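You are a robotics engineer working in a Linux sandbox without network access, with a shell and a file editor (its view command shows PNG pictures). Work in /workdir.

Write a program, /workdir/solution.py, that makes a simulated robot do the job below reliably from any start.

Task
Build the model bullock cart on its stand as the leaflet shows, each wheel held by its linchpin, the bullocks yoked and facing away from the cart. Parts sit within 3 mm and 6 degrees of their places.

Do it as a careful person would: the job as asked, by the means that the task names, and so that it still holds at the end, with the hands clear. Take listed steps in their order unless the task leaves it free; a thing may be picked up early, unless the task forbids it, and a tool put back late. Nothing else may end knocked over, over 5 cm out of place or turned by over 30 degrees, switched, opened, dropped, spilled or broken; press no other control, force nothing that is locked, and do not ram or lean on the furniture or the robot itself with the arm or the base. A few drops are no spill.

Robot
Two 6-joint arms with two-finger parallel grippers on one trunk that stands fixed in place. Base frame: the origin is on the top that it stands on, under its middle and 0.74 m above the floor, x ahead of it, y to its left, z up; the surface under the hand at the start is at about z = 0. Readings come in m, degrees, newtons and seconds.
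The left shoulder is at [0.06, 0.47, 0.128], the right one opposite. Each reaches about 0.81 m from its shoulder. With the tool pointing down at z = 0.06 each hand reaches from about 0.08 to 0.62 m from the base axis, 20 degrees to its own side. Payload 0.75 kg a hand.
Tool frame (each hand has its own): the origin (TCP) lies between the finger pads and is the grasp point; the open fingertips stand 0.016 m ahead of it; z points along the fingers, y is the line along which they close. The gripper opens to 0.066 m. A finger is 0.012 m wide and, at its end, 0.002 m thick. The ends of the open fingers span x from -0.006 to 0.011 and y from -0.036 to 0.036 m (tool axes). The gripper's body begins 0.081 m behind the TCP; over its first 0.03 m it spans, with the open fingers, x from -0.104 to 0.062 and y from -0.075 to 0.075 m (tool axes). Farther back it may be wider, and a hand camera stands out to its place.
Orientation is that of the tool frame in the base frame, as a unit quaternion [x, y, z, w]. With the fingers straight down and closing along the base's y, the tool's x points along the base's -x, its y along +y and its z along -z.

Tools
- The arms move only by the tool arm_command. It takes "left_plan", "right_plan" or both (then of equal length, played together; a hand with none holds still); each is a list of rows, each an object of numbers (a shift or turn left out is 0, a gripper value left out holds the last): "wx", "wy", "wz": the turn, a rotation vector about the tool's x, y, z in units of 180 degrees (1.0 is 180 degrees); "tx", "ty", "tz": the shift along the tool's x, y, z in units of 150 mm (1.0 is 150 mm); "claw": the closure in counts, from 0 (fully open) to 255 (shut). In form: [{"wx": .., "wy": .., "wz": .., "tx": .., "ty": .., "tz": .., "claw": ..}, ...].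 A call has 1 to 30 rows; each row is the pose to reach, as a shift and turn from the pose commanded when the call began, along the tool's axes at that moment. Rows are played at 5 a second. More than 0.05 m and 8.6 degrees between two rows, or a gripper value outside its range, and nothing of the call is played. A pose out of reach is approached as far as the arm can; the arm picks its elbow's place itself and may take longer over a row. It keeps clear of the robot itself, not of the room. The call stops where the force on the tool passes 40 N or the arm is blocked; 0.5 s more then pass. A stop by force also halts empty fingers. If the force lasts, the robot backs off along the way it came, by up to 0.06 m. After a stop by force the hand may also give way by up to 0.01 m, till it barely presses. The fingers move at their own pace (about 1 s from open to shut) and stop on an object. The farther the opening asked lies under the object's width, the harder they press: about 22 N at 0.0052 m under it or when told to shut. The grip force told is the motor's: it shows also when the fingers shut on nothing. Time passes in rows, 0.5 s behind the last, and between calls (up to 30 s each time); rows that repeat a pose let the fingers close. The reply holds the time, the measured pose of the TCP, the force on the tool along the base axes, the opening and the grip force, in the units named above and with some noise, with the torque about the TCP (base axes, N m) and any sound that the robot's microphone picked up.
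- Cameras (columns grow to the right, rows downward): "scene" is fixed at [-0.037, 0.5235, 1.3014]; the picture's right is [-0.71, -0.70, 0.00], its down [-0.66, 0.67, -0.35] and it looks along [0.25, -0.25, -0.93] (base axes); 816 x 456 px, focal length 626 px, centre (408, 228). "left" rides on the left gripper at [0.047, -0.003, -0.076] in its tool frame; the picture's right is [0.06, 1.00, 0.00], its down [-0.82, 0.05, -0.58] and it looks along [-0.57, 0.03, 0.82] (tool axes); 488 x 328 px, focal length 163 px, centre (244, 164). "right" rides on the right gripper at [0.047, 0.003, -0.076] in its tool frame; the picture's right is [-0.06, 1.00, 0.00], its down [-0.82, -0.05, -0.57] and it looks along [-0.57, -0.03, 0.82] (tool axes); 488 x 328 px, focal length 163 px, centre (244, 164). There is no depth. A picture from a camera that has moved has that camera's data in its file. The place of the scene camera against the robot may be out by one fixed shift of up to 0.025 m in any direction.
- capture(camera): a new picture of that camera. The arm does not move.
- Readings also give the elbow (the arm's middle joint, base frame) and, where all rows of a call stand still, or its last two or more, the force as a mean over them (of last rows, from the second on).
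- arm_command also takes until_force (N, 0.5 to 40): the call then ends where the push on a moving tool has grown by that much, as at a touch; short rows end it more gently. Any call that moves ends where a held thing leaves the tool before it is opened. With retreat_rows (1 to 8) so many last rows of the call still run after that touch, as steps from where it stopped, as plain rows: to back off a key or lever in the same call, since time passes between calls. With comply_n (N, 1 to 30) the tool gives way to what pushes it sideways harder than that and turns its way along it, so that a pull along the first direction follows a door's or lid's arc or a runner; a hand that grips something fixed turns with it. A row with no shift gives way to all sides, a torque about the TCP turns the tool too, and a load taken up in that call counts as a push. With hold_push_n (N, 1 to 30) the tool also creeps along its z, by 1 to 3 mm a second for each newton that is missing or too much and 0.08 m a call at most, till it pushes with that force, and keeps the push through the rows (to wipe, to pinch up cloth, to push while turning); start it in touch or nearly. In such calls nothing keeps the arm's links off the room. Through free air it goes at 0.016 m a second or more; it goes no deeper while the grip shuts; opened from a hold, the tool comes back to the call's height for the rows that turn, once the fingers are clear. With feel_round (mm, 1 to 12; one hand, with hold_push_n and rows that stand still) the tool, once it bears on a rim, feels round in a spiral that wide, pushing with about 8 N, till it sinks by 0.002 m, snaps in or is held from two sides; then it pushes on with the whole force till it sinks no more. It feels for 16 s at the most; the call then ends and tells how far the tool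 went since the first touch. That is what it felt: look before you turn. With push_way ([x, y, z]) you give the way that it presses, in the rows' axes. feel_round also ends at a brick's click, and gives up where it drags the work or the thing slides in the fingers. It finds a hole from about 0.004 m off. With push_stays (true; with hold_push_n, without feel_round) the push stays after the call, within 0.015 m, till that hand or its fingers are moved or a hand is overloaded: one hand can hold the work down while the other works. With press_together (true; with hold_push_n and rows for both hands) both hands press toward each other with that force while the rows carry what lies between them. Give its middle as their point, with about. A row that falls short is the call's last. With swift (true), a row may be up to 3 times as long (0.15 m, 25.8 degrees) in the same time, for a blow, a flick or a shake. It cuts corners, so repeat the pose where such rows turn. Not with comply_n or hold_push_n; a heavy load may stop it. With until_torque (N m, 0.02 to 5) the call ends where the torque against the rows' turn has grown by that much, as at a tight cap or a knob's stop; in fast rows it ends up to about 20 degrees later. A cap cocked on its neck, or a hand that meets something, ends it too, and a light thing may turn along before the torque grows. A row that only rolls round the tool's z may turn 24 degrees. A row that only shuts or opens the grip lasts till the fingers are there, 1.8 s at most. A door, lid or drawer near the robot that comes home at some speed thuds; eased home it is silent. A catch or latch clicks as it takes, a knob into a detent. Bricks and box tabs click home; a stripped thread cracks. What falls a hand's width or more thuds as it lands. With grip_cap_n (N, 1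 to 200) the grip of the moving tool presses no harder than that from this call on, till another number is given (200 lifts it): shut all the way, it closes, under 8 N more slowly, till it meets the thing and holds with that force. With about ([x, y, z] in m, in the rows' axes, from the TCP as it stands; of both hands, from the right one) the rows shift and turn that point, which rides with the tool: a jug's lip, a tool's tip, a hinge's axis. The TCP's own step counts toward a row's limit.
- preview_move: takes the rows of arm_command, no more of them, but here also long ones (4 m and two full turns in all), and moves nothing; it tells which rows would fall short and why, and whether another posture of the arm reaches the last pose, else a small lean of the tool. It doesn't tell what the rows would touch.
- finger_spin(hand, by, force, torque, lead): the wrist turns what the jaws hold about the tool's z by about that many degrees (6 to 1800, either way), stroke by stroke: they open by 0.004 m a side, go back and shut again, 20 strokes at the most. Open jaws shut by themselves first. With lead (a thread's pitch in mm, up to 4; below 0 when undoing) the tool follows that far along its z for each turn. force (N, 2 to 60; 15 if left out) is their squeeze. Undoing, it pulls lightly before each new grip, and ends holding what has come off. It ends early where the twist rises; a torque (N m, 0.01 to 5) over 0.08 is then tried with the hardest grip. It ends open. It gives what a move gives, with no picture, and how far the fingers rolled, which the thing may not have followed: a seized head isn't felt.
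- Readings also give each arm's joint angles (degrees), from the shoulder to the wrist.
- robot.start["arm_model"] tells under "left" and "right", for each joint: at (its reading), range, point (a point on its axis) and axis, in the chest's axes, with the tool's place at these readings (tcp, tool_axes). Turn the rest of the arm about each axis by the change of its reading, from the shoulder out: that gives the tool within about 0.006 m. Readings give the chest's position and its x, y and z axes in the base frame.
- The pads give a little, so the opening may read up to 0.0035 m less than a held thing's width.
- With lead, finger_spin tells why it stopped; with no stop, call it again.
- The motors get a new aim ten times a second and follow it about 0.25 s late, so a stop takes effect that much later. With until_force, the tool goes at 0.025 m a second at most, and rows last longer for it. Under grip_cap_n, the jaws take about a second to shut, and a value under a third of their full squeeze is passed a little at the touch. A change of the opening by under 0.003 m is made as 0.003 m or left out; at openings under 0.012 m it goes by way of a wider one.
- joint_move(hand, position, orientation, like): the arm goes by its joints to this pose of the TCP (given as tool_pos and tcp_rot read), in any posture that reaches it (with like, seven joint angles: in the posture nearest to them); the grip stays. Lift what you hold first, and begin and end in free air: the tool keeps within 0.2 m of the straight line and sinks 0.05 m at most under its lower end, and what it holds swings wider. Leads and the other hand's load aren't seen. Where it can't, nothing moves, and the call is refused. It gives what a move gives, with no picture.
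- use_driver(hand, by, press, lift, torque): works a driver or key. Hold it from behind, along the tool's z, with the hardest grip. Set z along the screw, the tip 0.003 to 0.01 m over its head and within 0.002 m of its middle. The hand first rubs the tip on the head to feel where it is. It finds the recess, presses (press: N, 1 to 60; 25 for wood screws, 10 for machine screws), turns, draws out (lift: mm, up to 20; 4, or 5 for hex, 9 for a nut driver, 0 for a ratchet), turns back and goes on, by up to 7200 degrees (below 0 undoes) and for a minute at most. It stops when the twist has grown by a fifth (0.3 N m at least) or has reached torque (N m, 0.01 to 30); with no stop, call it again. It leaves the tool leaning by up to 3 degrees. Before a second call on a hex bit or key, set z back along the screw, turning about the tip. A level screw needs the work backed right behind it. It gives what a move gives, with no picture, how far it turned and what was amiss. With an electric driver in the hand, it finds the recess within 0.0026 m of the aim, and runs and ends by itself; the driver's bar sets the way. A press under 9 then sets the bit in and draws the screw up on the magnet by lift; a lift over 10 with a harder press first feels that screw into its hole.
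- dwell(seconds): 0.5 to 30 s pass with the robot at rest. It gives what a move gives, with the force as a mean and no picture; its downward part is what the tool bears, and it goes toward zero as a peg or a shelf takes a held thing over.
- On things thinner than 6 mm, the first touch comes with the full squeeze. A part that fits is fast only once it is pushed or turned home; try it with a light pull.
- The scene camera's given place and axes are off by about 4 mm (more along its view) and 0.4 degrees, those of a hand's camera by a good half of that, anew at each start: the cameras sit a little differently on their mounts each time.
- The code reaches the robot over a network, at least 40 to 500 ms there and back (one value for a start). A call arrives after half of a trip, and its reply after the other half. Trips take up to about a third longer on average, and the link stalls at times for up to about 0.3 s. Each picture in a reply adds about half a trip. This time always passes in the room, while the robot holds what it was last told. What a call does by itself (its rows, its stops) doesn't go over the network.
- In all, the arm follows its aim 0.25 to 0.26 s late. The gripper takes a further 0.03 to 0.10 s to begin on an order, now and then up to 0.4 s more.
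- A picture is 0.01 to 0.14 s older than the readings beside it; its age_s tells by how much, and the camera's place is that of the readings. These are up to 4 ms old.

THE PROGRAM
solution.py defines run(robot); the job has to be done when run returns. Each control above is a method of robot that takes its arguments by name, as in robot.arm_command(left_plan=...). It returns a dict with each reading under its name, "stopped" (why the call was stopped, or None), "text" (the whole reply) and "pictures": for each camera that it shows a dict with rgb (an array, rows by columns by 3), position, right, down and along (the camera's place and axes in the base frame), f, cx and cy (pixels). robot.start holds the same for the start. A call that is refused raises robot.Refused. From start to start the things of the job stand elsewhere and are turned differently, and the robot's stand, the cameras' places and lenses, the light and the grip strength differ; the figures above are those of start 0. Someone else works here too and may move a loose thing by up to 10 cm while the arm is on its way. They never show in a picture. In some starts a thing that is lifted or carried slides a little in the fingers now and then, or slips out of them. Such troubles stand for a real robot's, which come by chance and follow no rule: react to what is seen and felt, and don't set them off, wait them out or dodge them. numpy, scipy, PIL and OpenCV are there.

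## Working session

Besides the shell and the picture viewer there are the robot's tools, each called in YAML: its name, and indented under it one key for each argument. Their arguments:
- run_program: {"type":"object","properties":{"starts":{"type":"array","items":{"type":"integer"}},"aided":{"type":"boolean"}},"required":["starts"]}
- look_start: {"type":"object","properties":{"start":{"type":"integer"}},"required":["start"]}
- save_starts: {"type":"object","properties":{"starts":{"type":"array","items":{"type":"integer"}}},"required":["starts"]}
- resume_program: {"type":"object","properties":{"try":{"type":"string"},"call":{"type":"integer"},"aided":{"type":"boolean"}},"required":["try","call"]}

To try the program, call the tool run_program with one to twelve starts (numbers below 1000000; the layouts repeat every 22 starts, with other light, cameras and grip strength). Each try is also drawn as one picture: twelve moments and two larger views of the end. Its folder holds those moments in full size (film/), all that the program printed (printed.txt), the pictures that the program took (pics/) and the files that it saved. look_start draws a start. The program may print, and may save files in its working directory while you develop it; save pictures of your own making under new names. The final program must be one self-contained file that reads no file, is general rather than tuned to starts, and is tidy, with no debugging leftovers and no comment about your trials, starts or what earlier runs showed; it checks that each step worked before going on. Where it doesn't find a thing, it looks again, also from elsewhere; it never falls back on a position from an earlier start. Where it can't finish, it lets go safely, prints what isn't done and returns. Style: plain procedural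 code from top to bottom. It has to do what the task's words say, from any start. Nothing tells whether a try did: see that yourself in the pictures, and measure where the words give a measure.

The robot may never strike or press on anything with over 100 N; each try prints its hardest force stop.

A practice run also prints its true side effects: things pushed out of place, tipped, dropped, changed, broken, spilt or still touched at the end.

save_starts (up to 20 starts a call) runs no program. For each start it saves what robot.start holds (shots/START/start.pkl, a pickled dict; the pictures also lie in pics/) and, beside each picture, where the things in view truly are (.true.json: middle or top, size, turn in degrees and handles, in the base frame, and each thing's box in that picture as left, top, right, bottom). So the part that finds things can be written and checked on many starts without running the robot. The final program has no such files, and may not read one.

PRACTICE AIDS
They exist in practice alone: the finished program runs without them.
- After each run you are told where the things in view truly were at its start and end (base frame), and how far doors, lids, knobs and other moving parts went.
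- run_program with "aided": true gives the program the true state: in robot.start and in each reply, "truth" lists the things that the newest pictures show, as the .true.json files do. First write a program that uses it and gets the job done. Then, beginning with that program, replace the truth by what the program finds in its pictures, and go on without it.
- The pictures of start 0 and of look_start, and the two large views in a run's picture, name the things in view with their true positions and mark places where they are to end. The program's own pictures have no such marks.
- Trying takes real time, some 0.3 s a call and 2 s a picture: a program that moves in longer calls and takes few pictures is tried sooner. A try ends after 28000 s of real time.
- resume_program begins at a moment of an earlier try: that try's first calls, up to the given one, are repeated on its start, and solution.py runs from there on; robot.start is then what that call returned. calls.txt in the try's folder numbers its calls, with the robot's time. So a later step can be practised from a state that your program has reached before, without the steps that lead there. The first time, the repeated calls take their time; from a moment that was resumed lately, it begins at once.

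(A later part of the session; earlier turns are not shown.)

run_program:
  starts: [0,4,10]
  aided: true

```text
start 0: the program ran to its end; ended at 351 s after 156 calls; force stops 0; side effects: none; picture: runs/021_start0/film.png
truly, at the start (base frame, m): cart stand middle [0.328, 0.199, 0.04], turned -86.0 degrees; cart wheel middle [0.405, 0.525, 0.044], turned 0.0 degrees; brass linchpin middle [0.191, 0.578, 0.006], turned 168.0 degrees; cart side rail middle [0.416, -0.087, 0.026], turned -91.0 degrees; cart wheel middle [0.405, 0.45, 0.044], turned 0.0 degrees; brass linchpin middle [0.265, 0.47, 0.023], turned -90.0 degrees; cart side rail middle [0.415, -0.142, 0.026], turned -91.0 degrees; white toy bullock middle [0.394, 0.37, 0.047], turned -90.0 degrees; black toy bullock middle [0.417, -0.027, 0.047], turned -91.0 degrees; cart bed middle [0.354, 0.04, 0.035], turned -91.0 degrees; cart yoke middle [0.266, -0.088, 0.027], turned -91.0 degrees; cart body board middle [0.347, -0.04, 0.011], turned -91.0 degrees; cart leaflet middle [0.607, 0.179, 0.133], turned -91.0 degrees; green cloth middle [0.388, -0.278, 0.024], its own corners [[0.387, -0.268, 0.001], [0.304, -0.326, 0.002], [0.439, -0.246, 0.033], [0.515, -0.295, 0.001]], 17% lying open; cart wheel board middle [0.345, 0.45, 0.007], turned -90.0 degrees; yellow plug middle [0.259, -0.392, 0.02], turned -90.0 degrees
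truly, at the end (base frame, m): cart stand middle [0.328, 0.199, 0.04], turned -86.0 degrees; cart wheel middle [0.405, 0.525, 0.044], turned 0.0 degrees; brass linchpin middle [0.191, 0.578, 0.006], turned 168.0 degrees; cart side rail middle [0.416, -0.087, 0.026], turned -91.0 degrees; cart wheel middle [0.405, 0.45, 0.044], turned 0.0 degrees; brass linchpin middle [0.265, 0.47, 0.023], turned -90.0 degrees; cart side rail middle [0.415, -0.142, 0.026], turned -91.0 degrees; white toy bullock middle [0.394, 0.37, 0.047], turned -90.0 degrees; black toy bullock middle [0.417, -0.027, 0.047], turned -91.0 degrees; cart bed middle [0.354, 0.04, 0.035], turned -91.0 degrees; cart yoke middle [0.266, -0.088, 0.027], turned -91.0 degrees; green peg doll middle [0.183, 0.403, 0.021], turned -133.0 degrees; yellow plug middle [0.259, -0.434, 0.02], turned -90.0 degrees; yellow plug middle [0.259, -0.392, 0.02], turned -90.0 degrees; green plug middle [0.259, -0.476, 0.02], turned -90.0 degrees; green plug middle [0.259, -0.518, 0.02], turned -90.0 degrees
Stopped: the right linchpin is nowhere to be seen
Not in place: left wheel, right wheel, left linchpin, right linchpin, white bullock, black bullock, bed, left rail, right rail, doll, yoke

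start 4: the program ran to its end; ended at 329 s after 156 calls; force stops 0; side effects: none; picture: runs/021_start4/film.png
truly, at the start (base frame, m): cart stand middle [0.344, 0.19, 0.04], turned -95.0 degrees; cart wheel middle [0.405, 0.525, 0.044], turned 0.0 degrees; brass linchpin middle [0.292, 0.599, 0.006], turned 34.0 degrees; cart side rail middle [0.409, -0.106, 0.026], turned -88.0 degrees; cart wheel middle [0.405, 0.45, 0.044], turned 0.0 degrees; brass linchpin middle [0.191, 0.495, 0.006], turned 173.0 degrees; cart side rail middle [0.411, -0.161, 0.026], turned -88.0 degrees; white toy bullock middle [0.394, 0.37, 0.047], turned -90.0 degrees; black toy bullock middle [0.407, -0.046, 0.047], turned -88.0 degrees; cart bed middle [0.34, 0.017, 0.035], turned -88.0 degrees; cart yoke middle [0.26, -0.115, 0.027], turned -88.0 degrees; green peg doll middle [0.194, 0.544, 0.021], turned 98.0 degrees; cart body board middle [0.338, -0.063, 0.011], turned -88.0 degrees; green cloth middle [0.388, -0.278, 0.024], its own corners [[0.387, -0.268, 0.001], [0.304, -0.326, 0.002], [0.439, -0.246, 0.033], [0.515, -0.295, 0.001]], 17% lying open; cart leaflet middle [0.607, 0.204, 0.133], turned -91.0 degrees; yellow plug middle [0.259, -0.392, 0.02], turned -90.0 degrees
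truly, at the end (base frame, m): cart stand middle [0.344, 0.19, 0.04], turned -95.0 degrees; cart wheel middle [0.405, 0.525, 0.044], turned 0.0 degrees; brass linchpin middle [0.292, 0.599, 0.006], turned 34.0 degrees; cart side rail middle [0.409, -0.106, 0.026], turned -88.0 degrees; cart wheel middle [0.405, 0.45, 0.044], turned 0.0 degrees; brass linchpin middle [0.191, 0.495, 0.006], turned 173.0 degrees; cart side rail middle [0.411, -0.161, 0.026], turned -88.0 degrees; white toy bullock middle [0.394, 0.37, 0.047], turned -90.0 degrees; black toy bullock middle [0.407, -0.046, 0.047], turned -88.0 degrees; cart bed middle [0.34, 0.017, 0.035], turned -88.0 degrees; cart yoke middle [0.26, -0.115, 0.027], turned -88.0 degrees; green peg doll middle [0.194, 0.544, 0.021], turned 98.0 degrees; yellow plug middle [0.259, -0.434, 0.02], turned -90.0 degrees; yellow plug middle [0.259, -0.392, 0.02], turned -90.0 degrees; green plug middle [0.259, -0.476, 0.02], turned -90.0 degrees; cart wheel board middle [0.345, 0.45, 0.007], turned -90.0 degrees
Stopped: the left linchpin is nowhere to be seen
Not in place: left wheel, right wheel, left linchpin, right linchpin, white bullock, black bullock, bed, left rail, right rail, doll, yoke

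start 10: the program crashed; ended at 162 s after 92 calls; force stops 0; side effects: none; picture: runs/021_start10/film.png
truly, at the start (base frame, m): cart stand middle [0.305, 0.194, 0.04], turned 84.0 degrees; cart wheel middle [0.405, 0.525, 0.044], turned 0.0 degrees; brass linchpin middle [0.173, 0.568, 0.006], turned 2.0 degrees; cart side rail middle [0.423, -0.112, 0.026], turned -90.0 degrees; cart wheel middle [0.405, 0.45, 0.044], turned 0.0 degrees; brass linchpin middle [0.192, 0.439, 0.006], turned 0.0 degrees; cart side rail middle [0.423, -0.167, 0.026], turned -90.0 degrees; white toy bullock middle [0.394, 0.37, 0.047], turned -90.0 degrees; black toy bullock middle [0.422, -0.052, 0.047], turned -90.0 degrees; cart bed middle [0.357, 0.013, 0.035], turned -90.0 degrees; cart yoke middle [0.273, -0.118, 0.027], turned -90.0 degrees; green peg doll middle [0.265, 0.4, 0.025], turned -90.0 degrees; cart body board middle [0.352, -0.067, 0.011], turned -90.0 degrees; green cloth middle [0.388, -0.278, 0.024], its own corners [[0.388, -0.267, 0.001], [0.304, -0.326, 0.002], [0.439, -0.246, 0.033], [0.515, -0.295, 0.001]], 17% lying open; cart leaflet middle [0.613, 0.182, 0.133], turned -90.0 degrees; cart wheel board middle [0.345, 0.45, 0.007], turned -90.0 degrees
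truly, at the end (base frame, m): cart stand middle [0.306, 0.195, 0.04], turned 83.0 degrees; cart wheel middle [0.405, 0.525, 0.044], turned 0.0 degrees; brass linchpin middle [0.173, 0.568, 0.006], turned 2.0 degrees; cart side rail middle [0.423, -0.112, 0.026], turned -90.0 degrees; cart wheel middle [0.246, 0.247, 0.057], turned 172.0 degrees; brass linchpin middle [0.192, 0.439, 0.006], turned 0.0 degrees; white toy bullock middle [0.383, 0.339, 0.026], turned 4.0 degrees; black toy bullock middle [0.422, -0.052, 0.047], turned -90.0 degrees; cart bed middle [0.357, 0.013, 0.035], turned -90.0 degrees; cart yoke middle [0.273, -0.118, 0.027], turned -90.0 degrees; green peg doll middle [0.265, 0.4, 0.025], turned -90.0 degrees; cart wheel board middle [0.345, 0.45, 0.007], turned -90.0 degrees; cart body board middle [0.352, -0.067, 0.011], turned -90.0 degrees; cart leaflet middle [0.613, 0.182, 0.133], turned -90.0 degrees
Traceback (most recent call last):
  File "solution.py", line 4, in run
    try: lib.run(Rob(robot))
         ~~~~~~~^^^^^^^^^^^^
  File "/workdir/src/p9_job.py", line 73, in run
    build()
    ~~~~~^^
  File "/workdir/src/p9_job.py", line 46, in build
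    checkpoint(part.name + " done" * part.done)
                           ~~~~~~~~^~~~~~~~~~~
TypeError: can't multiply sequence by non-int of type 'numpy.bool'
```

```bash
cd /workdir; wc -l src/*.py dev/*.py; ls runs | tail -8
```

```text
   196 src/p1_geometry.py
   117 src/p2_shapes.py
   251 src/p3_edges.py
   140 src/p4_filter.py
   274 src/p5_motion.py
   199 src/p6_looking.py
   210 src/p6x_search.py
   267 src/p7_planning.py
   243 src/p8_actions.py
    87 src/p9_job.py
    25 dev/ba.py
    80 dev/ba2.py
    71 dev/ba3.py
     9 dev/c1.py
     6 dev/c2.py
    14 dev/c3.py
    18 dev/c4.py
    15 dev/c5.py
     8 dev/c6.py
    38 dev/cal.py
    71 dev/drv.py
    94 dev/harness.py
    35 dev/kin.py
    32 dev/lib.py
    14 dev/models.py
    55 dev/par.py
    18 dev/rect.py
    21 dev/t1.py
    13 dev/t2.py
    25 dev/t3.py
    24 dev/t4.py
    14 dev/t5.py
    17 dev/t6.py
     7 dev/t7.py
    17 dev/t8.py
    18 dev/t9.py
   132 dev/vis.py
  2875 total
019_start4
019_start5
019_start6
019_start7
020_start4
021_start0
021_start10
021_start4
```

```bash
cd /workdir; cat src/p1_geometry.py src/p2_shapes.py
```

```text
import itertools
from contextlib import suppress
from functools import lru_cache
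from types import SimpleNamespace

import cv2
import numpy as np
from numpy.linalg import inv, norm
from scipy.spatial import cKDTree
from scipy.spatial.transform import Rotation


class Record(SimpleNamespace):
    """Named values. A record equals only itself."""
    __eq__, __ne__, __hash__ = object.__eq__, object.__ne__, object.__hash__


# ---------------------------------------------------------------- poses

MM, DEG = 1e-3, np.pi / 180
X, Y, Z = np.eye(3)


def frame(place=(0, 0, 0), axes=np.eye(3)):
    pose = np.eye(4)
    pose[:3, :3], pose[:3, 3] = axes, place
    return pose


def turn(axis, angle):
    return frame(axes=cv2.Rodrigues(np.asarray(axis, float) * angle)[0])


def from_twist(twist):
    return frame(twist[:3], cv2.Rodrigues(np.array(twist[3:], float))[0])


def to_twist(pose):
    return np.r_[pose[:3, 3], Rotation.from_matrix(pose[:3, :3]).as_rotvec()]


def adjoint(pose):
    """Carries a twist from the pose's own axes into its parent's."""
    out = np.kron(np.eye(2), pose[:3, :3])
    out[:3, 3:] = np.cross(pose[:3, 3], pose[:3, :3].T).T
    return out


def apply(pose, points):
    return np.asarray(points) @ pose[:3, :3].T + pose[:3, 3]


def unit(vector):
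    return vector / (norm(vector, axis=-1, keepdims=True) + 1e-12)


def spread(mm, degrees):
    """The covariance of a twist with these standard deviations."""
    return np.diag(np.r_[np.broadcast_to(mm, 3) * MM, np.broadcast_to(degrees, 3) * DEG] ** 2)


# ---------------------------------------------------------------- arm kinematics

SHOULDER = {"left": np.array([0.06, 0.47, 0.128]), "right": np.array([0.06, -0.47, 0.128])}
UPPER_ARM, FOREARM, HAND_LENGTH = np.array([0.06, 0, 0.3]), 0.3, 0.1997
FLANGE = turn(Y, np.pi / 2)[:3, :3]


def linkage(side, q):
    """The tool's pose, and a point on and the direction of each joint's axis."""
    axes, directions = np.eye(3), []
    points = [SHOULDER[side]]
    links = (0 * X, UPPER_ARM, FOREARM * X, 0 * X, 0 * X, HAND_LENGTH * X)
    for angle, axis, link in zip(q, (Z, Y, Y, X, Y, X), links):
        directions.append(axes @ axis)
        axes = axes @ cv2.Rodrigues(axis * angle)[0]
        points.append(points[-1] + axes @ link)
    return frame(points[-1], axes @ FLANGE), np.array(points[:-1]), np.array(directions)


def tool_at(side, q):
    return linkage(side, q)[0]


def jacobian(side, q):
    """The tool's twist, in its own axes, for a turn of each joint."""
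    tool, points, directions = linkage(side, q)
    axes = tool[:3, :3]
    return np.hstack([np.cross(directions, tool[:3, 3] - points) @ axes, directions @ axes]).T


def joints_at(side, tool):
    """Elbow-up joint angles for one tool pose or an array of them."""
    tx, ty, tz, place = (tool[..., :3, k] for k in range(4))
    wrist = place - HAND_LENGTH * tz - SHOULDER[side]
    far, upper = norm(wrist, axis=-1), norm(UPPER_ARM)
    rise = np.arcsin(wrist[..., 2] / far)
    at_shoulder = np.arccos(np.clip((upper**2 + far**2 - FOREARM**2) / (2 * upper * far), -1, 1))
    at_wrist = np.arccos(np.clip((FOREARM**2 + far**2 - upper**2) / (2 * FOREARM * far), -1, 1))
    waist, pitch = np.arctan2(wrist[..., 1], wrist[..., 0]), at_wrist - rise
    shoulder = np.arctan2(UPPER_ARM[2], UPPER_ARM[0]) - rise - at_shoulder
    along = np.stack([np.cos(waist) * np.cos(pitch), np.sin(waist) * np.cos(pitch), -np.sin(pitch)], -1)
    across = np.stack([-np.sin(waist), np.cos(waist), 0 * waist], -1)
    roll = np.arctan2((across * tz).sum(-1), (np.cross(across, along) * tz).sum(-1))
    bend = np.arccos(np.clip((along * tz).sum(-1), -1, 1))
    spin = np.arctan2((along * ty).sum(-1), -(along * tx).sum(-1))
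    return np.stack([waist, shoulder, pitch - shoulder, roll, bend, spin], -1)


# ---------------------------------------------------------------- convex solids
# A solid is given, in millimetres, as a stack of rings with equally many corners.


def box(x0, x1, y0, y1, z0, z1):
    return np.array([[(x0, y0, z), (x1, y0, z), (x1, y1, z), (x0, y1, z)] for z in (z0, z1)], float)


def lathe(outline, at=(0, 0, 0), axis=2, corners=20):
    """A round solid from (radius, height) pairs."""
    a = np.arange(corners) * 2 * np.pi / corners
    rings = np.array([np.c_[r * np.cos(a), r * np.sin(a), np.full(corners, h)] for r, h in outline])
    return np.roll(rings, axis + 1, -1) + at


def egg(at, radii, pitch=0):
    a = np.linspace(0.2, np.pi - 0.2, 8)
    ball = lathe(zip(np.sin(a), -np.cos(a)), axis=0, corners=14)
    return apply(turn(Y, pitch * DEG), ball * radii) + at


def rod(start, end, start_radius, end_radius):
    way = np.subtract(end, start)
    axes = Rotation.align_vectors([way], [Z])[0].as_matrix()
    return apply(frame(start, axes), lathe([(start_radius, 0), (end_radius, norm(way))], corners=8))


def convex(rings):
    """The planes of a solid, and its edges with the normals of the faces at either side."""
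    here = np.asarray(rings, float) * MM
    beside = np.roll(here, -1, 1)
    count, corners = here.shape[:2]
    middle = here.mean((0, 1))
    normals = np.vstack([np.cross(beside[1:] - here[:-1], here[1:] - beside[:-1]).reshape(-1, 3),
                         np.cross(here, beside).sum(1)[[0, -1]]])
    on_face = np.vstack([(here[1:] + here[:-1] + beside[1:] + beside[:-1]).reshape(-1, 3) / 4,
                         here.mean(1)[[0, -1]]])
    normals = unit(normals) * np.sign(((on_face - middle) * normals).sum(1))[:, None]
    sides = np.arange((count - 1) * corners).reshape(-1, corners)
    faces = np.vstack([np.full(corners, sides.size), sides, np.full(corners, sides.size + 1)])
    return Record(rings=here, normals=normals, offsets=(normals * on_face).sum(1),
                  middle=middle, radius=norm(here - middle, axis=2).max(),
                  starts=np.vstack([here.reshape(-1, 3), here[:-1].reshape(-1, 3)]),
                  ends=np.vstack([beside.reshape(-1, 3), here[1:].reshape(-1, 3)]),
                  face_a=normals[np.r_[faces[:-1].ravel(), sides.ravel()]],
                  face_b=normals[np.r_[faces[1:].ravel(), np.roll(sides, 1, 1).ravel()]])


def surface_points(rings, spacing):
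    """Points that cover the surface of a solid."""
    ends = [np.broadcast_to(rings[k].mean(0), rings[:1].shape) for k in (0, -1)]
    grid = np.vstack([ends[0], rings, ends[1]])
    grid = np.hstack([grid, grid[:, :1]])
    for _ in range(2):
        steps = np.ceil(norm(np.diff(grid, axis=0), axis=2).max(1) / spacing).astype(int)
        strips = [np.linspace(a, b, n, endpoint=False) for a, b, n in zip(grid, grid[1:], steps)]
        grid = np.vstack(strips + [grid[-1:]]).swapaxes(0, 1)
    points = grid.reshape(-1, 3)
    return points[np.unique(np.round(points / spacing * 1.3), axis=0, return_index=True)[1]]


SMOOTH, CREASE, MOUTH = range(3)


def shape(*pieces):
    """A rigid shape from (paint, rings, holes...) pieces. One without paint only blocks the view."""
    solids, edges = [], []
    for paint, rings, *holes in pieces:
        solid = convex(rings)
        solid.paint, solid.holes = paint, [convex(hole) for hole in holes]
        solids.append(solid)
        for body in ([solid] + solid.holes if paint else []):
            faces = np.array([body.face_a, body.face_b])
            kind = np.where(faces.prod(0).sum(1) < 0.6, CREASE, SMOOTH)
            on_surface = ((body.starts + body.ends) / 2 @ solid.normals.T - solid.offsets).max(1) > -0.05 * MM
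            if body is not solid:
                kind[:] = MOUTH
                faces *= np.where(abs(faces @ body.normals[-1]) > 0.9, 1, -1)[..., None]
            columns = body.starts, body.ends, *faces, kind, np.full(len(kind), paint)
            edges.append([column[on_surface] for column in columns])
    starts, ends, face_a, face_b, kind, paint = map(np.concatenate, zip(*edges))
    middles, radii = np.array([s.middle for s in solids]), np.array([s.radius for s in solids])
    corners = np.vstack([s.rings.reshape(-1, 3) for s in solids])
    middle = (corners.min(0) + corners.max(0)) / 2
    return Record(solids=solids, middles=middles, radii=radii, corners=corners, middle=middle,
                  radius=norm(corners - middle, axis=1).max(), starts=starts, ends=ends,
                  face_a=face_a, face_b=face_b, kind=kind, paint=paint)


# ---------------------------------------------------------------- shapes (millimetres)
# The stand's frame is the cart's: x points from the axle to the bullocks and y to the cart's left.

SIDES = (1, -1)
AXLE_X, AXLE_Z, PIN_Y = -65, 58, 60
PEGS_X, YOKE_X = (-88, -45), 97.6


def peg(x, radius, foot, top):
    return "brown", lathe([(radius, foot), (radius, top - 2), (radius - 1, top)], (x, 0, 0))


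def spindle(side):
    outline = [(5, 34 * side), (5, 65 * side), (2.6, 70 * side)]
    return "steel", lathe(outline, (AXLE_X, 0, AXLE_Z), axis=1, corners=12)


STAND = shape(
    ("grey", box(-135, 135, -80, 80, 2, 16), *[box(41.4, 102.6, 20.4 * s, 43.6 * s, 8, 16) for s in SIDES]),
    ("black", box(-90, -30, -7.2, 7.2, 16, 50)),
    ("brown", box(-100, -20, -18, 18, 50, 68)),
    ("brown", box(-73, -57, -34, 34, 50, 67)),
    *[spindle(s) for s in SIDES], *[peg(x, 3.8, 68, 79.5) for x in PEGS_X])
BOARD = shape(("pine", box(-140, 140, -130, 130, 0, 14)))
LEAFLET = shape(("white", apply(turn(Y, 35.8 * DEG), box(-2, 0, -240, 240, 0, 326))))
WHEEL = shape(
    ("red", lathe([(10.4, -10), (10.4, 10)]), lathe([(5.3, -10), (5.3, 10)])),
    ("tyre", lathe([(40, -4), (40, 4)], corners=48), lathe([(33, -4), (33, 4)], corners=48)),
    ("", lathe([(32, -1.5), (32, 1.5)])))
PIN = shape(
    ("brass", lathe([(0.5, 0), (1.15, 2.2), (1.15, 12.7)])),
    ("brass", lathe([(2.75, 12.7), (2.75, 19.9)])),
    ("brass", lathe([(2.9, 19.9), (6, 23), (6, 34.1), (3.1, 37.1)])))
DOLL = shape(
    ("green", lathe([(5.8, 0), (7, 1.4), (7, 22.5), (6.5, 25), (3.8, 28.3)])),
    ("skin", egg((0, 0, 32.6), (5.7, 5.9, 5.9), 90)),
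    ("green", egg((0, 0, 37.5), (3.6, 6.7, 6.7), 90)))
YOKE = shape(
    ("orange", box(-6.5, 6.5, -50, 50, 0, 10), lathe([(4, 0), (4, 10)])),
    *[("orange", egg((0, 51 * s, 5), (5.5, 5.3, 5.2))) for s in SIDES])
BED = shape(
    ("yellow", box(-125, 0, -28, 28, 0, 12), *[box(-117.8, -32.3, 18.9 * s, 25.1 * s, 4, 12) for s in SIDES],
     *[lathe([(4.7, 0), (4.7, 12)], (x, 0, 0)) for x in PEGS_X], lathe([(7.7, 4), (7.7, 12)], (-14, 0, 0))),
    ("yellow", box(-1, 106.3, -5.9, 5.9, 0.2, 11.9)),
    peg(YOKE_X, 3.5, 12, 26.1))
RAIL = shape(
    ("blue", box(-46.1, 46.1, -2.35, 2.35, 36, 42.7)),
    ("blue", box(-42, 42, -2.35, 2.35, 0.2, 12.1)),
    *[("blue", box(x - 2.9, x + 2.9, -1.8, 1.8, 12.1, 36)) for x in np.linspace(-38.4, 38.4, 7)])


def bullock(coat):
    pieces = [("pink", egg((-8.2, 0, 55.2), (13.1, 13.2, 14.3))),
              ("green", box(-29.8, 29.8, -11, 11, 0.2, 7.4)),
              (coat, egg((-3.9, 0, 51.9), (32.2, 12.6, 16.3))),
              (coat, egg((4.1, 0, 69), (8, 6.1, 8.1))),
              (coat, egg((26, 0, 60.1), (14.9, 7.6, 11.2))),
              (coat, egg((45.1, 0, 64.1), (11.9, 7.2, 7.9), 35)),
              (coat, rod((-33, 0, 55.7), (-38.7, 0, 44.9), 1.1, 1.1)),
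              (coat, rod((-38.7, 0, 44.9), (-37.8, 0, 27.4), 1.1, 1.1))]
    for s in SIDES:
        pieces += [(coat, rod((x, 5.9 * s, 7.4), (x, 6.5 * s, 46), 2.8, 4.4)) for x in (-23.9, 17.4)]
        pieces += [(coat, egg((40.1, 9.6 * s, 66), (1.5, 3.9, 2))),
                   ("orange", rod((41.2, 3 * s, 68.2), (41.1, 8 * s, 76.8), 2.1, 1.6)),
                   ("orange", rod((41.1, 8 * s, 76.8), (42.1, 6 * s, 86), 1.6, 0.6))]
    return shape(*pieces)


# The hand, in the tool's frame. The middle of a fingertip's edge is at TIP.
TIP = np.array([3.7, 0, 15.7])


def finger_ring(z, outer=None):
    back = TIP[2] - z
    near, far, inner, outer = -1.4 - 0.36 * back, 8.9 + 0.19 * back, 0.1 * back - 0.1, outer or 0.8 + 0.48 * back
    return [(near, inner, z), (far, inner, z), (far, outer, z), (near, outer, z)]


FINGER_END = np.array([finger_ring(TIP[2]), finger_ring(-25)])
FINGER_ROOT = [np.array([finger_ring(-25), finger_ring(-42, 25), finger_ring(-58, 25)]),
               lathe([(10, 7.3), (10, 26.5)], (16, 0, -50.5), axis=1, corners=12), box(-19, 18.5, 7.6, 26, -81, -57)]
PALM = [box(-25, 20, -78, 78, -103, -74), box(-105, -25, -22, 22, -135, -88), box(-32, 32, -32, 32, -200, -103)]
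CAMERA_BOX = box(20, 60, -12, 12, -111, -74)


def hand_shape(gap):
    pieces = [("black", FINGER_END)] + [("", rings) for rings in FINGER_ROOT]
    fingers = [(paint, (rings + Y * gap / 2 / MM) * (1, s, 1)) for s in SIDES for paint, rings in pieces]
    return shape(*fingers, *[("", rings) for rings in PALM])


def balls(solids, spacing, radius):
    """Balls (x, y, z, radius) in metres that cover some solids."""
    points = np.vstack([surface_points(rings, spacing) for rings in solids])
    return np.c_[points, np.full(len(points), radius)] * MM


FINGER_BALLS = np.vstack([balls([np.array([finger_ring(TIP[2]), finger_ring(0)])], 3, 0),
                          balls([np.array([finger_ring(0), finger_ring(-25)])], 5, 1.5), balls(FINGER_ROOT, 12, 5)])
PALM_BALLS = balls(PALM + [CAMERA_BOX], 20, 10)
BASE_BALLS = balls([lathe([(105, 0), (105, 7)]), lathe([(75, 7), (75, 80)]), lathe([(50, 80), (50, 180)])], 7, 0)


def hand_balls(gap):
    finger = FINGER_BALLS + (0, gap / 2, 0, 0)
    return np.vstack([finger, finger * (1, -1, 1, 1), PALM_BALLS])


def skin(form):
    """Balls that cover a shape, closer together on its small solids and along its sharp edges."""
    sharp = form.kind == CREASE
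    lines = [np.linspace(a, b, int(norm(a - b) / (2 * MM)), endpoint=False)
             for a, b in zip(form.starts[sharp], form.ends[sharp])]
    faces = [balls([solid.rings / MM], np.clip(solid.radius / MM / 12, 2.5, 7), 0) for solid in form.solids]
    return np.vstack(faces + [np.c_[line, np.zeros(len(line))] for line in lines])
```

```bash
cd /workdir; cat src/p3_edges.py src/p4_filter.py
```

```text
# ---------------------------------------------------------------- fitting a shape to a picture
# In this part a "pose" is that of a shape in the camera's frame.

CHANCE_MERIT = 0.35

# Ranges of hue (degrees), richness and brightness within which a pixel shows a paint.
# Richness is the saturation, raised toward yellow because glare shifts warm colours that way.
RED, DARK = ((-10, 12), (0.42, 9), (0.18, 2)), ((-999, 999), (-1, 0.5), (-1, 0.42))
PAINTS = {
    "red": [RED], "black": [DARK], "tyre": [RED, ((-999, 999), (-1, 0.55), (-1, 0.55))],
    "orange": [((10, 31), (0.62, 9), (0.3, 2)), ((17, 36), (0.38, 9), (0.88, 2))],
    "brass": [((26, 63), (0.7, 9), (0.25, 2))],
    "yellow": [((33, 66), (0.7, 9), (0.2, 2))],
    "green": [((85, 150), (0.6, 9), (0.12, 2))],
    "blue": [((210, 255), (0.5, 9), (0.12, 2))],
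    "pink": [((-35, -8), (0.35, 9), (0.2, 2))],
    "pine": [((29, 90), (0.17, 0.7), (0.2, 2))],
    "brown": [((13, 34), (0.2, 0.8), (0.12, 2))],
    "white": [((-999, 999), (-1, 0.35), (0.42, 2))],
    "grey": [((-999, 999), (-1, 0.28), (0.15, 2))],
}


@lru_cache(8)
def colour_levels(picture):
    hue, saturation, value = cv2.split(cv2.cvtColor(picture.rgb / 255, cv2.COLOR_RGB2HSV))
    hue = (hue + 80) % 360 - 80
    return hue, saturation * (1 + 0.05 * np.clip(hue - 30, 0, 30)), value


@lru_cache(80)
def likeness(picture, paint, blur):
    """For each pixel, how well its colour suits the paint, from 0 to 1."""
    if blur:
        return cv2.GaussianBlur(likeness(picture, paint, 0), (0, 0), blur)
    best = 0
    for ranges in PAINTS[paint]:
        like = 1
        for level, (low, high), soft in zip(colour_levels(picture), ranges, (6, 0.18, 0.12)):
            like = like * np.clip(0.5 + np.minimum(level - low, high - level) / soft, 0, 1)
        best = np.maximum(best, like)
    return best


@lru_cache(24)
def edge_maps(picture, blur):
    """For eight directions, one below the other, how near each pixel is to an edge that faces that way."""
    if blur:
        grown = cv2.dilate(edge_maps(picture, 0), np.ones((2 * blur - 1, 2 * blur - 1)))
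        return cv2.GaussianBlur(grown, (0, 0), 0.7 * blur)
    dx, dy = (cv2.Sobel(picture.rgb, -1, k, 1 - k, scale=0.057) for k in (1, 0))
    xx, xy, yy = (cv2.transform(product, np.ones((1, 3))) for product in (dx * dx, dx * dy, dy * dy))
    peak = cv2.dilate(xx + yy, np.ones((3, 3))) + 1e-3
    ways = np.array([(np.cos(a) ** 2, np.sin(2 * a), np.sin(a) ** 2) for a in np.arange(8) * np.pi / 8], np.float32)
    return np.vstack(np.tensordot(ways, [xx, xy, yy] / peak, 1) ** 2 * np.clip((peak**0.5 - 2) / 6, 0, 1))


def pixels(picture, points):
    return points[..., :2] / np.maximum(points[..., 2:], 1e-3) * picture.f + picture.centre


def in_frame(picture, uv, border=3):
    return ((uv > border) & (uv < np.array(picture.rgb.shape[1::-1]) - border)).all(-1)


def read_at(image, uv):
    return cv2.remap(image, uv.astype(np.float32), None, cv2.INTER_LINEAR, borderMode=cv2.BORDER_REPLICATE)


def crossing(solid, eye, rays, grown):
    """Where rays enter and leave a solid, as fractions of their length."""
    slope = rays @ solid.normals.T + 1e-13
    at = (solid.offsets + grown - solid.normals @ eye) / slope
    return np.where(slope < 0, at, -9).max(1), np.where(slope > 0, at, 9).min(1)


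def hidden(form, pose, points, halo=0.0):
    """Which points lie behind a shape, or within an angle of its outline."""
    eye, rays = -pose[:3, 3] @ pose[:3, :3], points @ pose[:3, :3]
    length, middles = norm(rays, axis=1), form.middles - eye
    distance, ahead = norm(middles, axis=1), unit(rays) @ middles.T
    grown = distance * halo if halo else np.full(len(distance), -0.15 * MM)
    nearest = np.clip(ahead, 0, length[:, None])
    close = distance**2 - 2 * nearest * ahead + nearest**2 < (form.radii + 2 * abs(grown)) ** 2
    behind = np.zeros(len(points), bool)
    for k in np.flatnonzero(close.any(0)):
        solid, i = form.solids[k], np.flatnonzero(close[:, k] & ~behind)
        enter, leave = crossing(solid, eye, rays[i], grown[k])
        leave = np.minimum(leave, 1 - (0.2 * MM + 3 * max(grown[k], 0)) / length[i])
        hit = (enter < leave) & (leave > 0)
        for hole in solid.holes:
            opens, closes = crossing(hole, eye, rays[i], abs(grown[k]) + 0.01 * MM)
            hit &= (opens > enter) | (closes < leave)
        behind[i[hit]] = True
    return behind


def outline(picture, form, pose, blockers):
    """Points, some pixels apart, along the edges of a shape that the camera sees."""
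    step = 1.5 if form.radius < 0.03 else 2.5
    to_eye = -pose[:3, 3] @ pose[:3, :3] - form.starts
    seen_a, seen_b = (to_eye * form.face_a).sum(1) > 0, (to_eye * form.face_b).sum(1) > 0
    rim = seen_a != seen_b
    starts, ends = apply(pose, form.starts), apply(pose, form.ends)
    edge = np.flatnonzero((rim | (form.kind != SMOOTH) & seen_a) & (np.maximum(starts[:, 2], ends[:, 2]) > 0.02))
    a, b = starts[edge], ends[edge]
    cut = a + (b - a) * ((0.02 - a[:, 2:]) / (b[:, 2:] - a[:, 2:] + 1e-12))
    a, b = np.where(a[:, 2:] < 0.02, cut, a), np.where(b[:, 2:] < 0.02, cut, b)
    run = pixels(picture, b) - pixels(picture, a)
    marks = np.r_[0, np.cumsum(norm(run, axis=1))]
    along = np.arange(step / 2, marks[-1], step)
    i = np.searchsorted(marks, along) - 1
    part = ((along - marks[i]) / (marks[i + 1] - marks[i]))[:, None]
    points = a[i] + (b - a)[i] * part * a[i, 2:] / (part * a[i, 2:] + (1 - part) * b[i, 2:])
    keep = np.flatnonzero(in_frame(picture, pixels(picture, points)))
    keep = keep[~hidden(form, pose, points[keep])]
    for other, where in blockers:
        keep = keep[~hidden(other, where, points[keep], 1.5 / picture.f)]
    points, edge, normal = points[keep], edge[i[keep]], unit(run[i[keep]])[:, ::-1] * (1, -1)
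    slope = np.c_[normal, -(normal * points[:, :2]).sum(1) / points[:, 2]] * picture.f / points[:, 2:]
    slope = slope @ pose[:3, :3]
    outward = np.where((slope * (form.face_a + form.face_b)[edge]).sum(1) < 0, -1, 1)[:, None]
    slope = np.c_[slope, np.cross(apply(inv(pose), points), slope)] * outward
    uv, normal, outer = pixels(picture, points), normal * outward, rim[edge]
    beyond = np.c_[(uv + 2 * normal - picture.centre) / picture.f, np.ones(len(uv))]
    outer[outer] = ~hidden(form, pose, beyond[outer])
    return Record(points=points, uv=uv, normal=normal, slope=slope, rim=rim[edge], outer=outer,
                  paint=form.paint[edge], edge=edge, weight=np.where(outer | (form.kind[edge] == MOUTH), 1, 0.3))


def across(edges, offsets, aside=0.0):
    """Pixel positions on lines across the edges."""
    start = edges.uv + aside * edges.normal[:, ::-1] * (1, -1)
    return start[:, None] + np.asarray(offsets)[:, None] * edges.normal[:, None]


def paint_merit(picture, edges, uv, blur=0):
    """How well the colours on either side of each edge point would suit it at some pixel positions."""
    merit, step = np.full(uv.shape[:2], 0.7), edges.normal[:, None] * (1.5 + 0.6 * blur)
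    for paint in PAINTS.keys() & set(edges.paint):
        i = edges.paint == paint
        inside, outside = (read_at(likeness(picture, paint, 0.6 * blur), uv[i] + s * step[i]) for s in (-1, 1))
        merit[i] = np.where(edges.outer[i, None], inside * (1 - 0.9 * outside), 0.8 * np.maximum(inside, outside))
    return merit


def merits(picture, edges, poses, blur):
    """How well an outline lies on the picture after each of some motions in the camera's frame."""
    uv = pixels(picture, np.einsum("kij,nj->nki", poses[:, :3, :3], edges.points, optimize=True) + poses[:, :3, 3])
    layer = np.rint(np.arctan2(*edges.normal.T[::-1]) / np.pi * 8) % 8
    sharp = read_at(edge_maps(picture, blur), uv + np.outer(layer, (0, len(picture.rgb)))[:, None])
    colour = paint_merit(picture, edges, uv, blur)
    merit = np.where(in_frame(picture, uv, 0), 0.3 * sharp + 0.4 * sharp * colour + 0.3 * colour, 0.3)
    return np.average(merit, 0, edges.weight)


def motions(pose, about, twists):
    """Twists of a shape about one of its points, as motions in the camera's frame."""
    moves = np.tile(frame(), (len(twists), 1, 1))
    moves[:, :3, :3], moves[:, :3, 3] = Rotation.from_rotvec(twists[:, 3:]).as_matrix(), twists[:, :3]
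    return pose @ frame(about) @ moves @ inv(pose @ frame(about))


def thinned(edges, count):
    step = len(edges.uv) // count + 1
    return Record(**{name: column[::step] for name, column in vars(edges).items()})


def rough_fits(picture, form, pose, doubt, blockers):
    """A few poses within the doubt that suit the picture, from a search that narrows step by step."""
    carry, chance = adjoint(frame(-form.middle)), np.random.default_rng(0)
    root = np.linalg.cholesky(carry @ doubt @ carry.T + 1e-14 * np.eye(6))
    first = outline(picture, form, pose, blockers)
    to_pixels = first.slope @ inv(carry) @ root
    wide = np.percentile(norm(to_pixels, axis=1), 75)
    leaders, size = [np.zeros(6)], 1.15
    for stage in range(int(np.clip(np.log2(wide + 0.1) + 2, 2, 6))):
        blur, found = int(np.clip(size * wide / 5, 1, 5)), []
        for leader in leaders:
            start = motions(pose, form.middle, leader[None] @ root.T)[0]
            edges = outline(picture, form, start @ pose, blockers) if stage else first
            if len(edges.uv) < 8:
                continue
            share, edges = min(edges.weight.sum() / first.weight.sum(), 1.25), thinned(edges, 110)
            tries = leader + chance.normal(size=(240 if stage else 1500, 6)) * size
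            for _ in range(2):
                moves = motions(pose, form.middle, tries @ root.T) @ inv(start)
                score = 70 * share * (merits(picture, edges, moves, blur) - CHANCE_MERIT) - 0.5 * (tries**2).sum(1)
                order = np.argsort(-score)[:len(tries) // 20]
                found += zip(score[order], tries[order])
                tries = np.repeat(tries[order], 12, 0) + chance.normal(size=(12 * len(order), 6)) * size * 0.35
        leaders = []
        for _, candidate in sorted(found, key=lambda pair: -pair[0]):
            if all(np.std(to_pixels @ (candidate - other)) > max(0.35 * size * wide, 1) for other in leaders):
                leaders.append(candidate)
            if len(leaders) >= (5 if size * wide > 4 else 3):
                break
        size *= 0.5
    return [move @ pose for move in motions(pose, form.middle, np.reshape(leaders, (-1, 6)) @ root.T)]


def match_edges(picture, edges, reach):
    """For each edge point, how far off the picture's edge is and how far that can be trusted."""
    offsets = np.arange(-reach - 1, reach + 1.01, 0.25)
    light = sum(read_at(picture.light, across(edges, offsets, aside)) for aside in (-1, 0, 1)) / 3
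    change = norm((light[:, 4:] - light[:, :-4]) * 116 * (light.mean(1, keepdims=True) + 0.004) ** -0.55, axis=2)
    offsets, before, here, after = offsets[3:-3], change[:, :-2], change[:, 1:-1], change[:, 2:]
    colour = 0.4 + 0.6 * paint_merit(picture, edges, across(edges, offsets))
    merit = ((here >= before) & (here > after)) * np.minimum(here, 25) ** 0.7 * colour * np.exp(-((offsets / reach) ** 2))
    at = np.arange(len(merit)), merit.argmax(1)
    bend = np.minimum(before[at] - 2 * here[at] + after[at], -1e-6)
    trust = np.clip((here[at] - 3) / 9, 0, 1) * (merit[at] > 0)
    return offsets[at[1]] + 0.125 * (before[at] - after[at]) / bend, trust, colour[at]


def crowded(edges):
    """Edge points with a second edge so close beside them that the two blur into one."""
    i, j = cKDTree(edges.uv).query_pairs(3, output_type="ndarray").T
    apart = abs(((edges.uv[i] - edges.uv[j]) * edges.normal[i]).sum(1))
    twin = (abs((edges.normal[i] * edges.normal[j]).sum(1)) > 0.93) & (apart > 0.5) & (apart < 2.3)
    return np.isin(np.arange(len(edges.uv)), np.r_[i[twin], j[twin]])


def fine_fit(picture, form, pose, expected, doubt, blockers):
    """Least-squares fit of the edges: the pose, its normal equations and how well it is borne out."""
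    prior = np.diag(np.full(7, 1 / 0.25**2))
    prior[:6, :6] = inv(doubt + 1e-14 * np.eye(6))
    for reach in (3.5, 2.2, 1.5):
        edges = outline(picture, form, pose, blockers)
        if len(edges.uv) < 12:
            return None
        error, trust, colour = match_edges(picture, edges, reach)
        base = trust * colour * np.where(crowded(edges), 0.3, 2) * np.where(edges.rim, 1, 0.5)
        # The seventh unknown is how much fatter the outline looks than it is.
        slope, step = np.c_[edges.slope, edges.rim], np.zeros(7)
        pull = prior @ np.r_[to_twist(inv(expected) @ pose), 0]
        for scale in np.array([2, 1.4, 1, 1]) * reach / 3.2:
            weighted = slope.T * base / (1 + ((error - slope @ step) / scale) ** 2) ** 2
            step = np.linalg.solve(weighted @ slope + prior, weighted @ error - pull)
        anchor, pose = pose, pose @ from_twist(step[:6])
    matrix, vector = weighted @ slope, weighted @ error
    share = matrix[:6, 6] / (matrix[6, 6] + prior[6, 6])
    edges.good = (trust > 0.25) & (abs(error - slope @ step) < 0.8)
    colour = paint_merit(picture, edges, edges.uv[:, None])[:, 0]
    close = np.minimum(2 * trust, 1) / (1 + ((error - slope @ step) / 0.7) ** 4)
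    return Record(pose=pose, anchor=anchor, edges=edges, count=int(edges.good.sum()),
                  matrix=matrix[:6, :6] - np.outer(share, matrix[6, :6]), vector=vector[:6] - share * vector[6],
                  support=np.average(edges.good, weights=edges.weight),
                  merit=np.average(0.4 * close + 0.4 * close * colour + 0.2 * colour, weights=edges.weight))


# ---------------------------------------------------------------- what is where
# One Kalman filter holds the pose of every body (hands, cameras, things) and the errors of the
# joint readings. A body's pose is kept in the frame of its parent: a hand, the stand or none.

world = Record()
WOBBLE = spread(0.3, 0.12)


def new_states(doubt):
    size = len(world.doubt)
    world.doubt = np.pad(world.doubt, (0, 6))
    world.doubt[size:, size:] = doubt
    return slice(size, size + 6)


def new_body(name, form, pose, doubt, parent=None):
    body = Record(name=name, form=form, pose=pose, parent=parent, slot=new_states(doubt),
                  side=None, known=True, misses=0)
    world.bodies.append(body)
    return body


def locate(body):
    """A body's pose in the base frame, and its twist per unit of each state of the filter."""
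    above, slope = locate(body.parent) if body.parent else (frame(), np.zeros((6, len(world.doubt))))
    if body.side:
        above = tool_at(body.side, body.joints + body.offsets)
        slope[:, body.offset_slot] = jacobian(body.side, body.joints + body.offsets)
    slope = adjoint(inv(body.pose)) @ slope
    slope[:, body.slot] += np.eye(6)
    return above @ body.pose, slope


def place_of(body):
    return locate(body)[0]


def relative(base, body):
    """As locate, but in the frame of another body."""
    (base_pose, base_slope), (pose, slope) = locate(base), locate(body)
    pose = inv(base_pose) @ pose
    return pose, slope - adjoint(inv(pose)) @ base_slope


def shift_states(change):
    for body in world.bodies:
        body.pose = body.pose @ from_twist(change[body.slot])
        if body.side:
            body.offsets = body.offsets + change[body.offset_slot]


def blend(measure, matrix, vector):
    """Takes in normal equations for a twist; measure() gives that twist and its slope."""
    done = np.zeros(len(world.doubt))
    for _ in range(3):
        twist, slope = measure()
        gain = world.doubt @ slope.T @ inv(np.eye(6) + matrix @ slope @ world.doubt @ slope.T)
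        change = gain @ (vector + matrix @ (slope @ done - twist))
        shift_states(change - done)
        done = change
    doubt = world.doubt - gain @ matrix @ slope @ world.doubt
    world.doubt = (doubt + doubt.T) / 2


def own_doubt(body, doubt, about):
    """A doubt that is given in the frame about, in the body's own frame."""
    carry = adjoint(inv(place_of(body)) @ about)
    return carry @ doubt @ carry.T


def loosen(body, doubt):
    world.doubt[body.slot, body.slot] += doubt


def attach(body, parent):
    """Makes a body, where it is now, ride with a new parent."""
    body.pose, slope = relative(parent, body) if parent else locate(body)
    body.parent = parent
    carry = np.eye(len(world.doubt))
    carry[body.slot] = slope
    world.doubt = carry @ world.doubt @ carry.T


def set_joints(arm, joints):
    """New readings. The part of their error that depends on the posture fades into a new one."""
    kept = np.exp(-abs(joints - arm.joints).sum() / 1.0 - 0.01)
    arm.joints, arm.pose = joints, from_twist(kept * to_twist(arm.pose))
    world.doubt[arm.slot] *= kept
    world.doubt[:, arm.slot] *= kept
    world.doubt[arm.slot, arm.slot] += (1 - kept**2) * WOBBLE


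def take_fit(picture, body, fit):
    """Takes a fit into the filter, trusting it no further than the model and the lens allow."""
    middle = fit.edges.points.mean(0)
    distance = norm(middle) / MM
    sight = frame(middle, Rotation.align_vectors([middle], [Z])[0].as_matrix())
    carry = adjoint(inv(fit.anchor) @ sight)
    floor = carry @ spread(distance * np.array([6e-4, 6e-4, 2e-3]), 0.08) @ carry.T
    weight = 1 / (1 + fit.count / 300)
    soften = inv(np.eye(6) + weight * fit.matrix @ floor) * weight

    def measure():
        pose, slope = relative(picture.arm.camera, body)
        return to_twist(inv(fit.anchor) @ pose), slope

    blend(measure, soften @ fit.matrix, soften @ fit.vector)


def blockers_in(picture, but):
    """The shapes, with their poses in the camera's frame, that may hide the body but."""
    view = inv(place_of(picture.arm.camera))
    return [(body.form, view @ place_of(body)) for body in world.bodies
            if body.form and body.known and body is not but]


def best_fit(picture, form, expected, doubt, blockers):
    """The best fit of a shape within a doubt, or None if too little of it would be in view."""
    edges = outline(picture, form, expected, blockers)
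    if len(edges.uv) < 10:
        return None
    wide = np.percentile(((edges.slope @ doubt) * edges.slope).sum(1), 90) ** 0.5
    starts = [expected] * int(wide < 3) + (rough_fits(picture, form, expected, doubt, blockers) if wide > 0.8 else [])
    fits = [fit for fit in (fine_fit(picture, form, start, expected, doubt, blockers) for start in starts) if fit]
    for fit in fits:
        off = to_twist(inv(expected @ frame(form.middle)) @ fit.pose @ frame(form.middle))
        off = adjoint(frame(form.middle)) @ off
        fit.surprise = off @ np.linalg.solve(doubt + spread(0.1, 0.05), off)
        fit.score = (fit.merit - CHANCE_MERIT) * min(fit.edges.weight.sum() / edges.weight.sum(), 1.25)
        fit.score -= fit.surprise / 300
        fit.evidence = (fit.merit - CHANCE_MERIT) * fit.edges.weight.sum() ** 0.5 - 1
    return max(fits, key=lambda fit: fit.score, default=None)


def fit_body(picture, body, extra=0):
    """Fits a body near where the filter expects it, give or take an extra doubt."""
    expected, slope = relative(picture.arm.camera, body)
    return best_fit(picture, body.form, expected, slope @ world.doubt @ slope.T + extra, blockers_in(picture, body))
```

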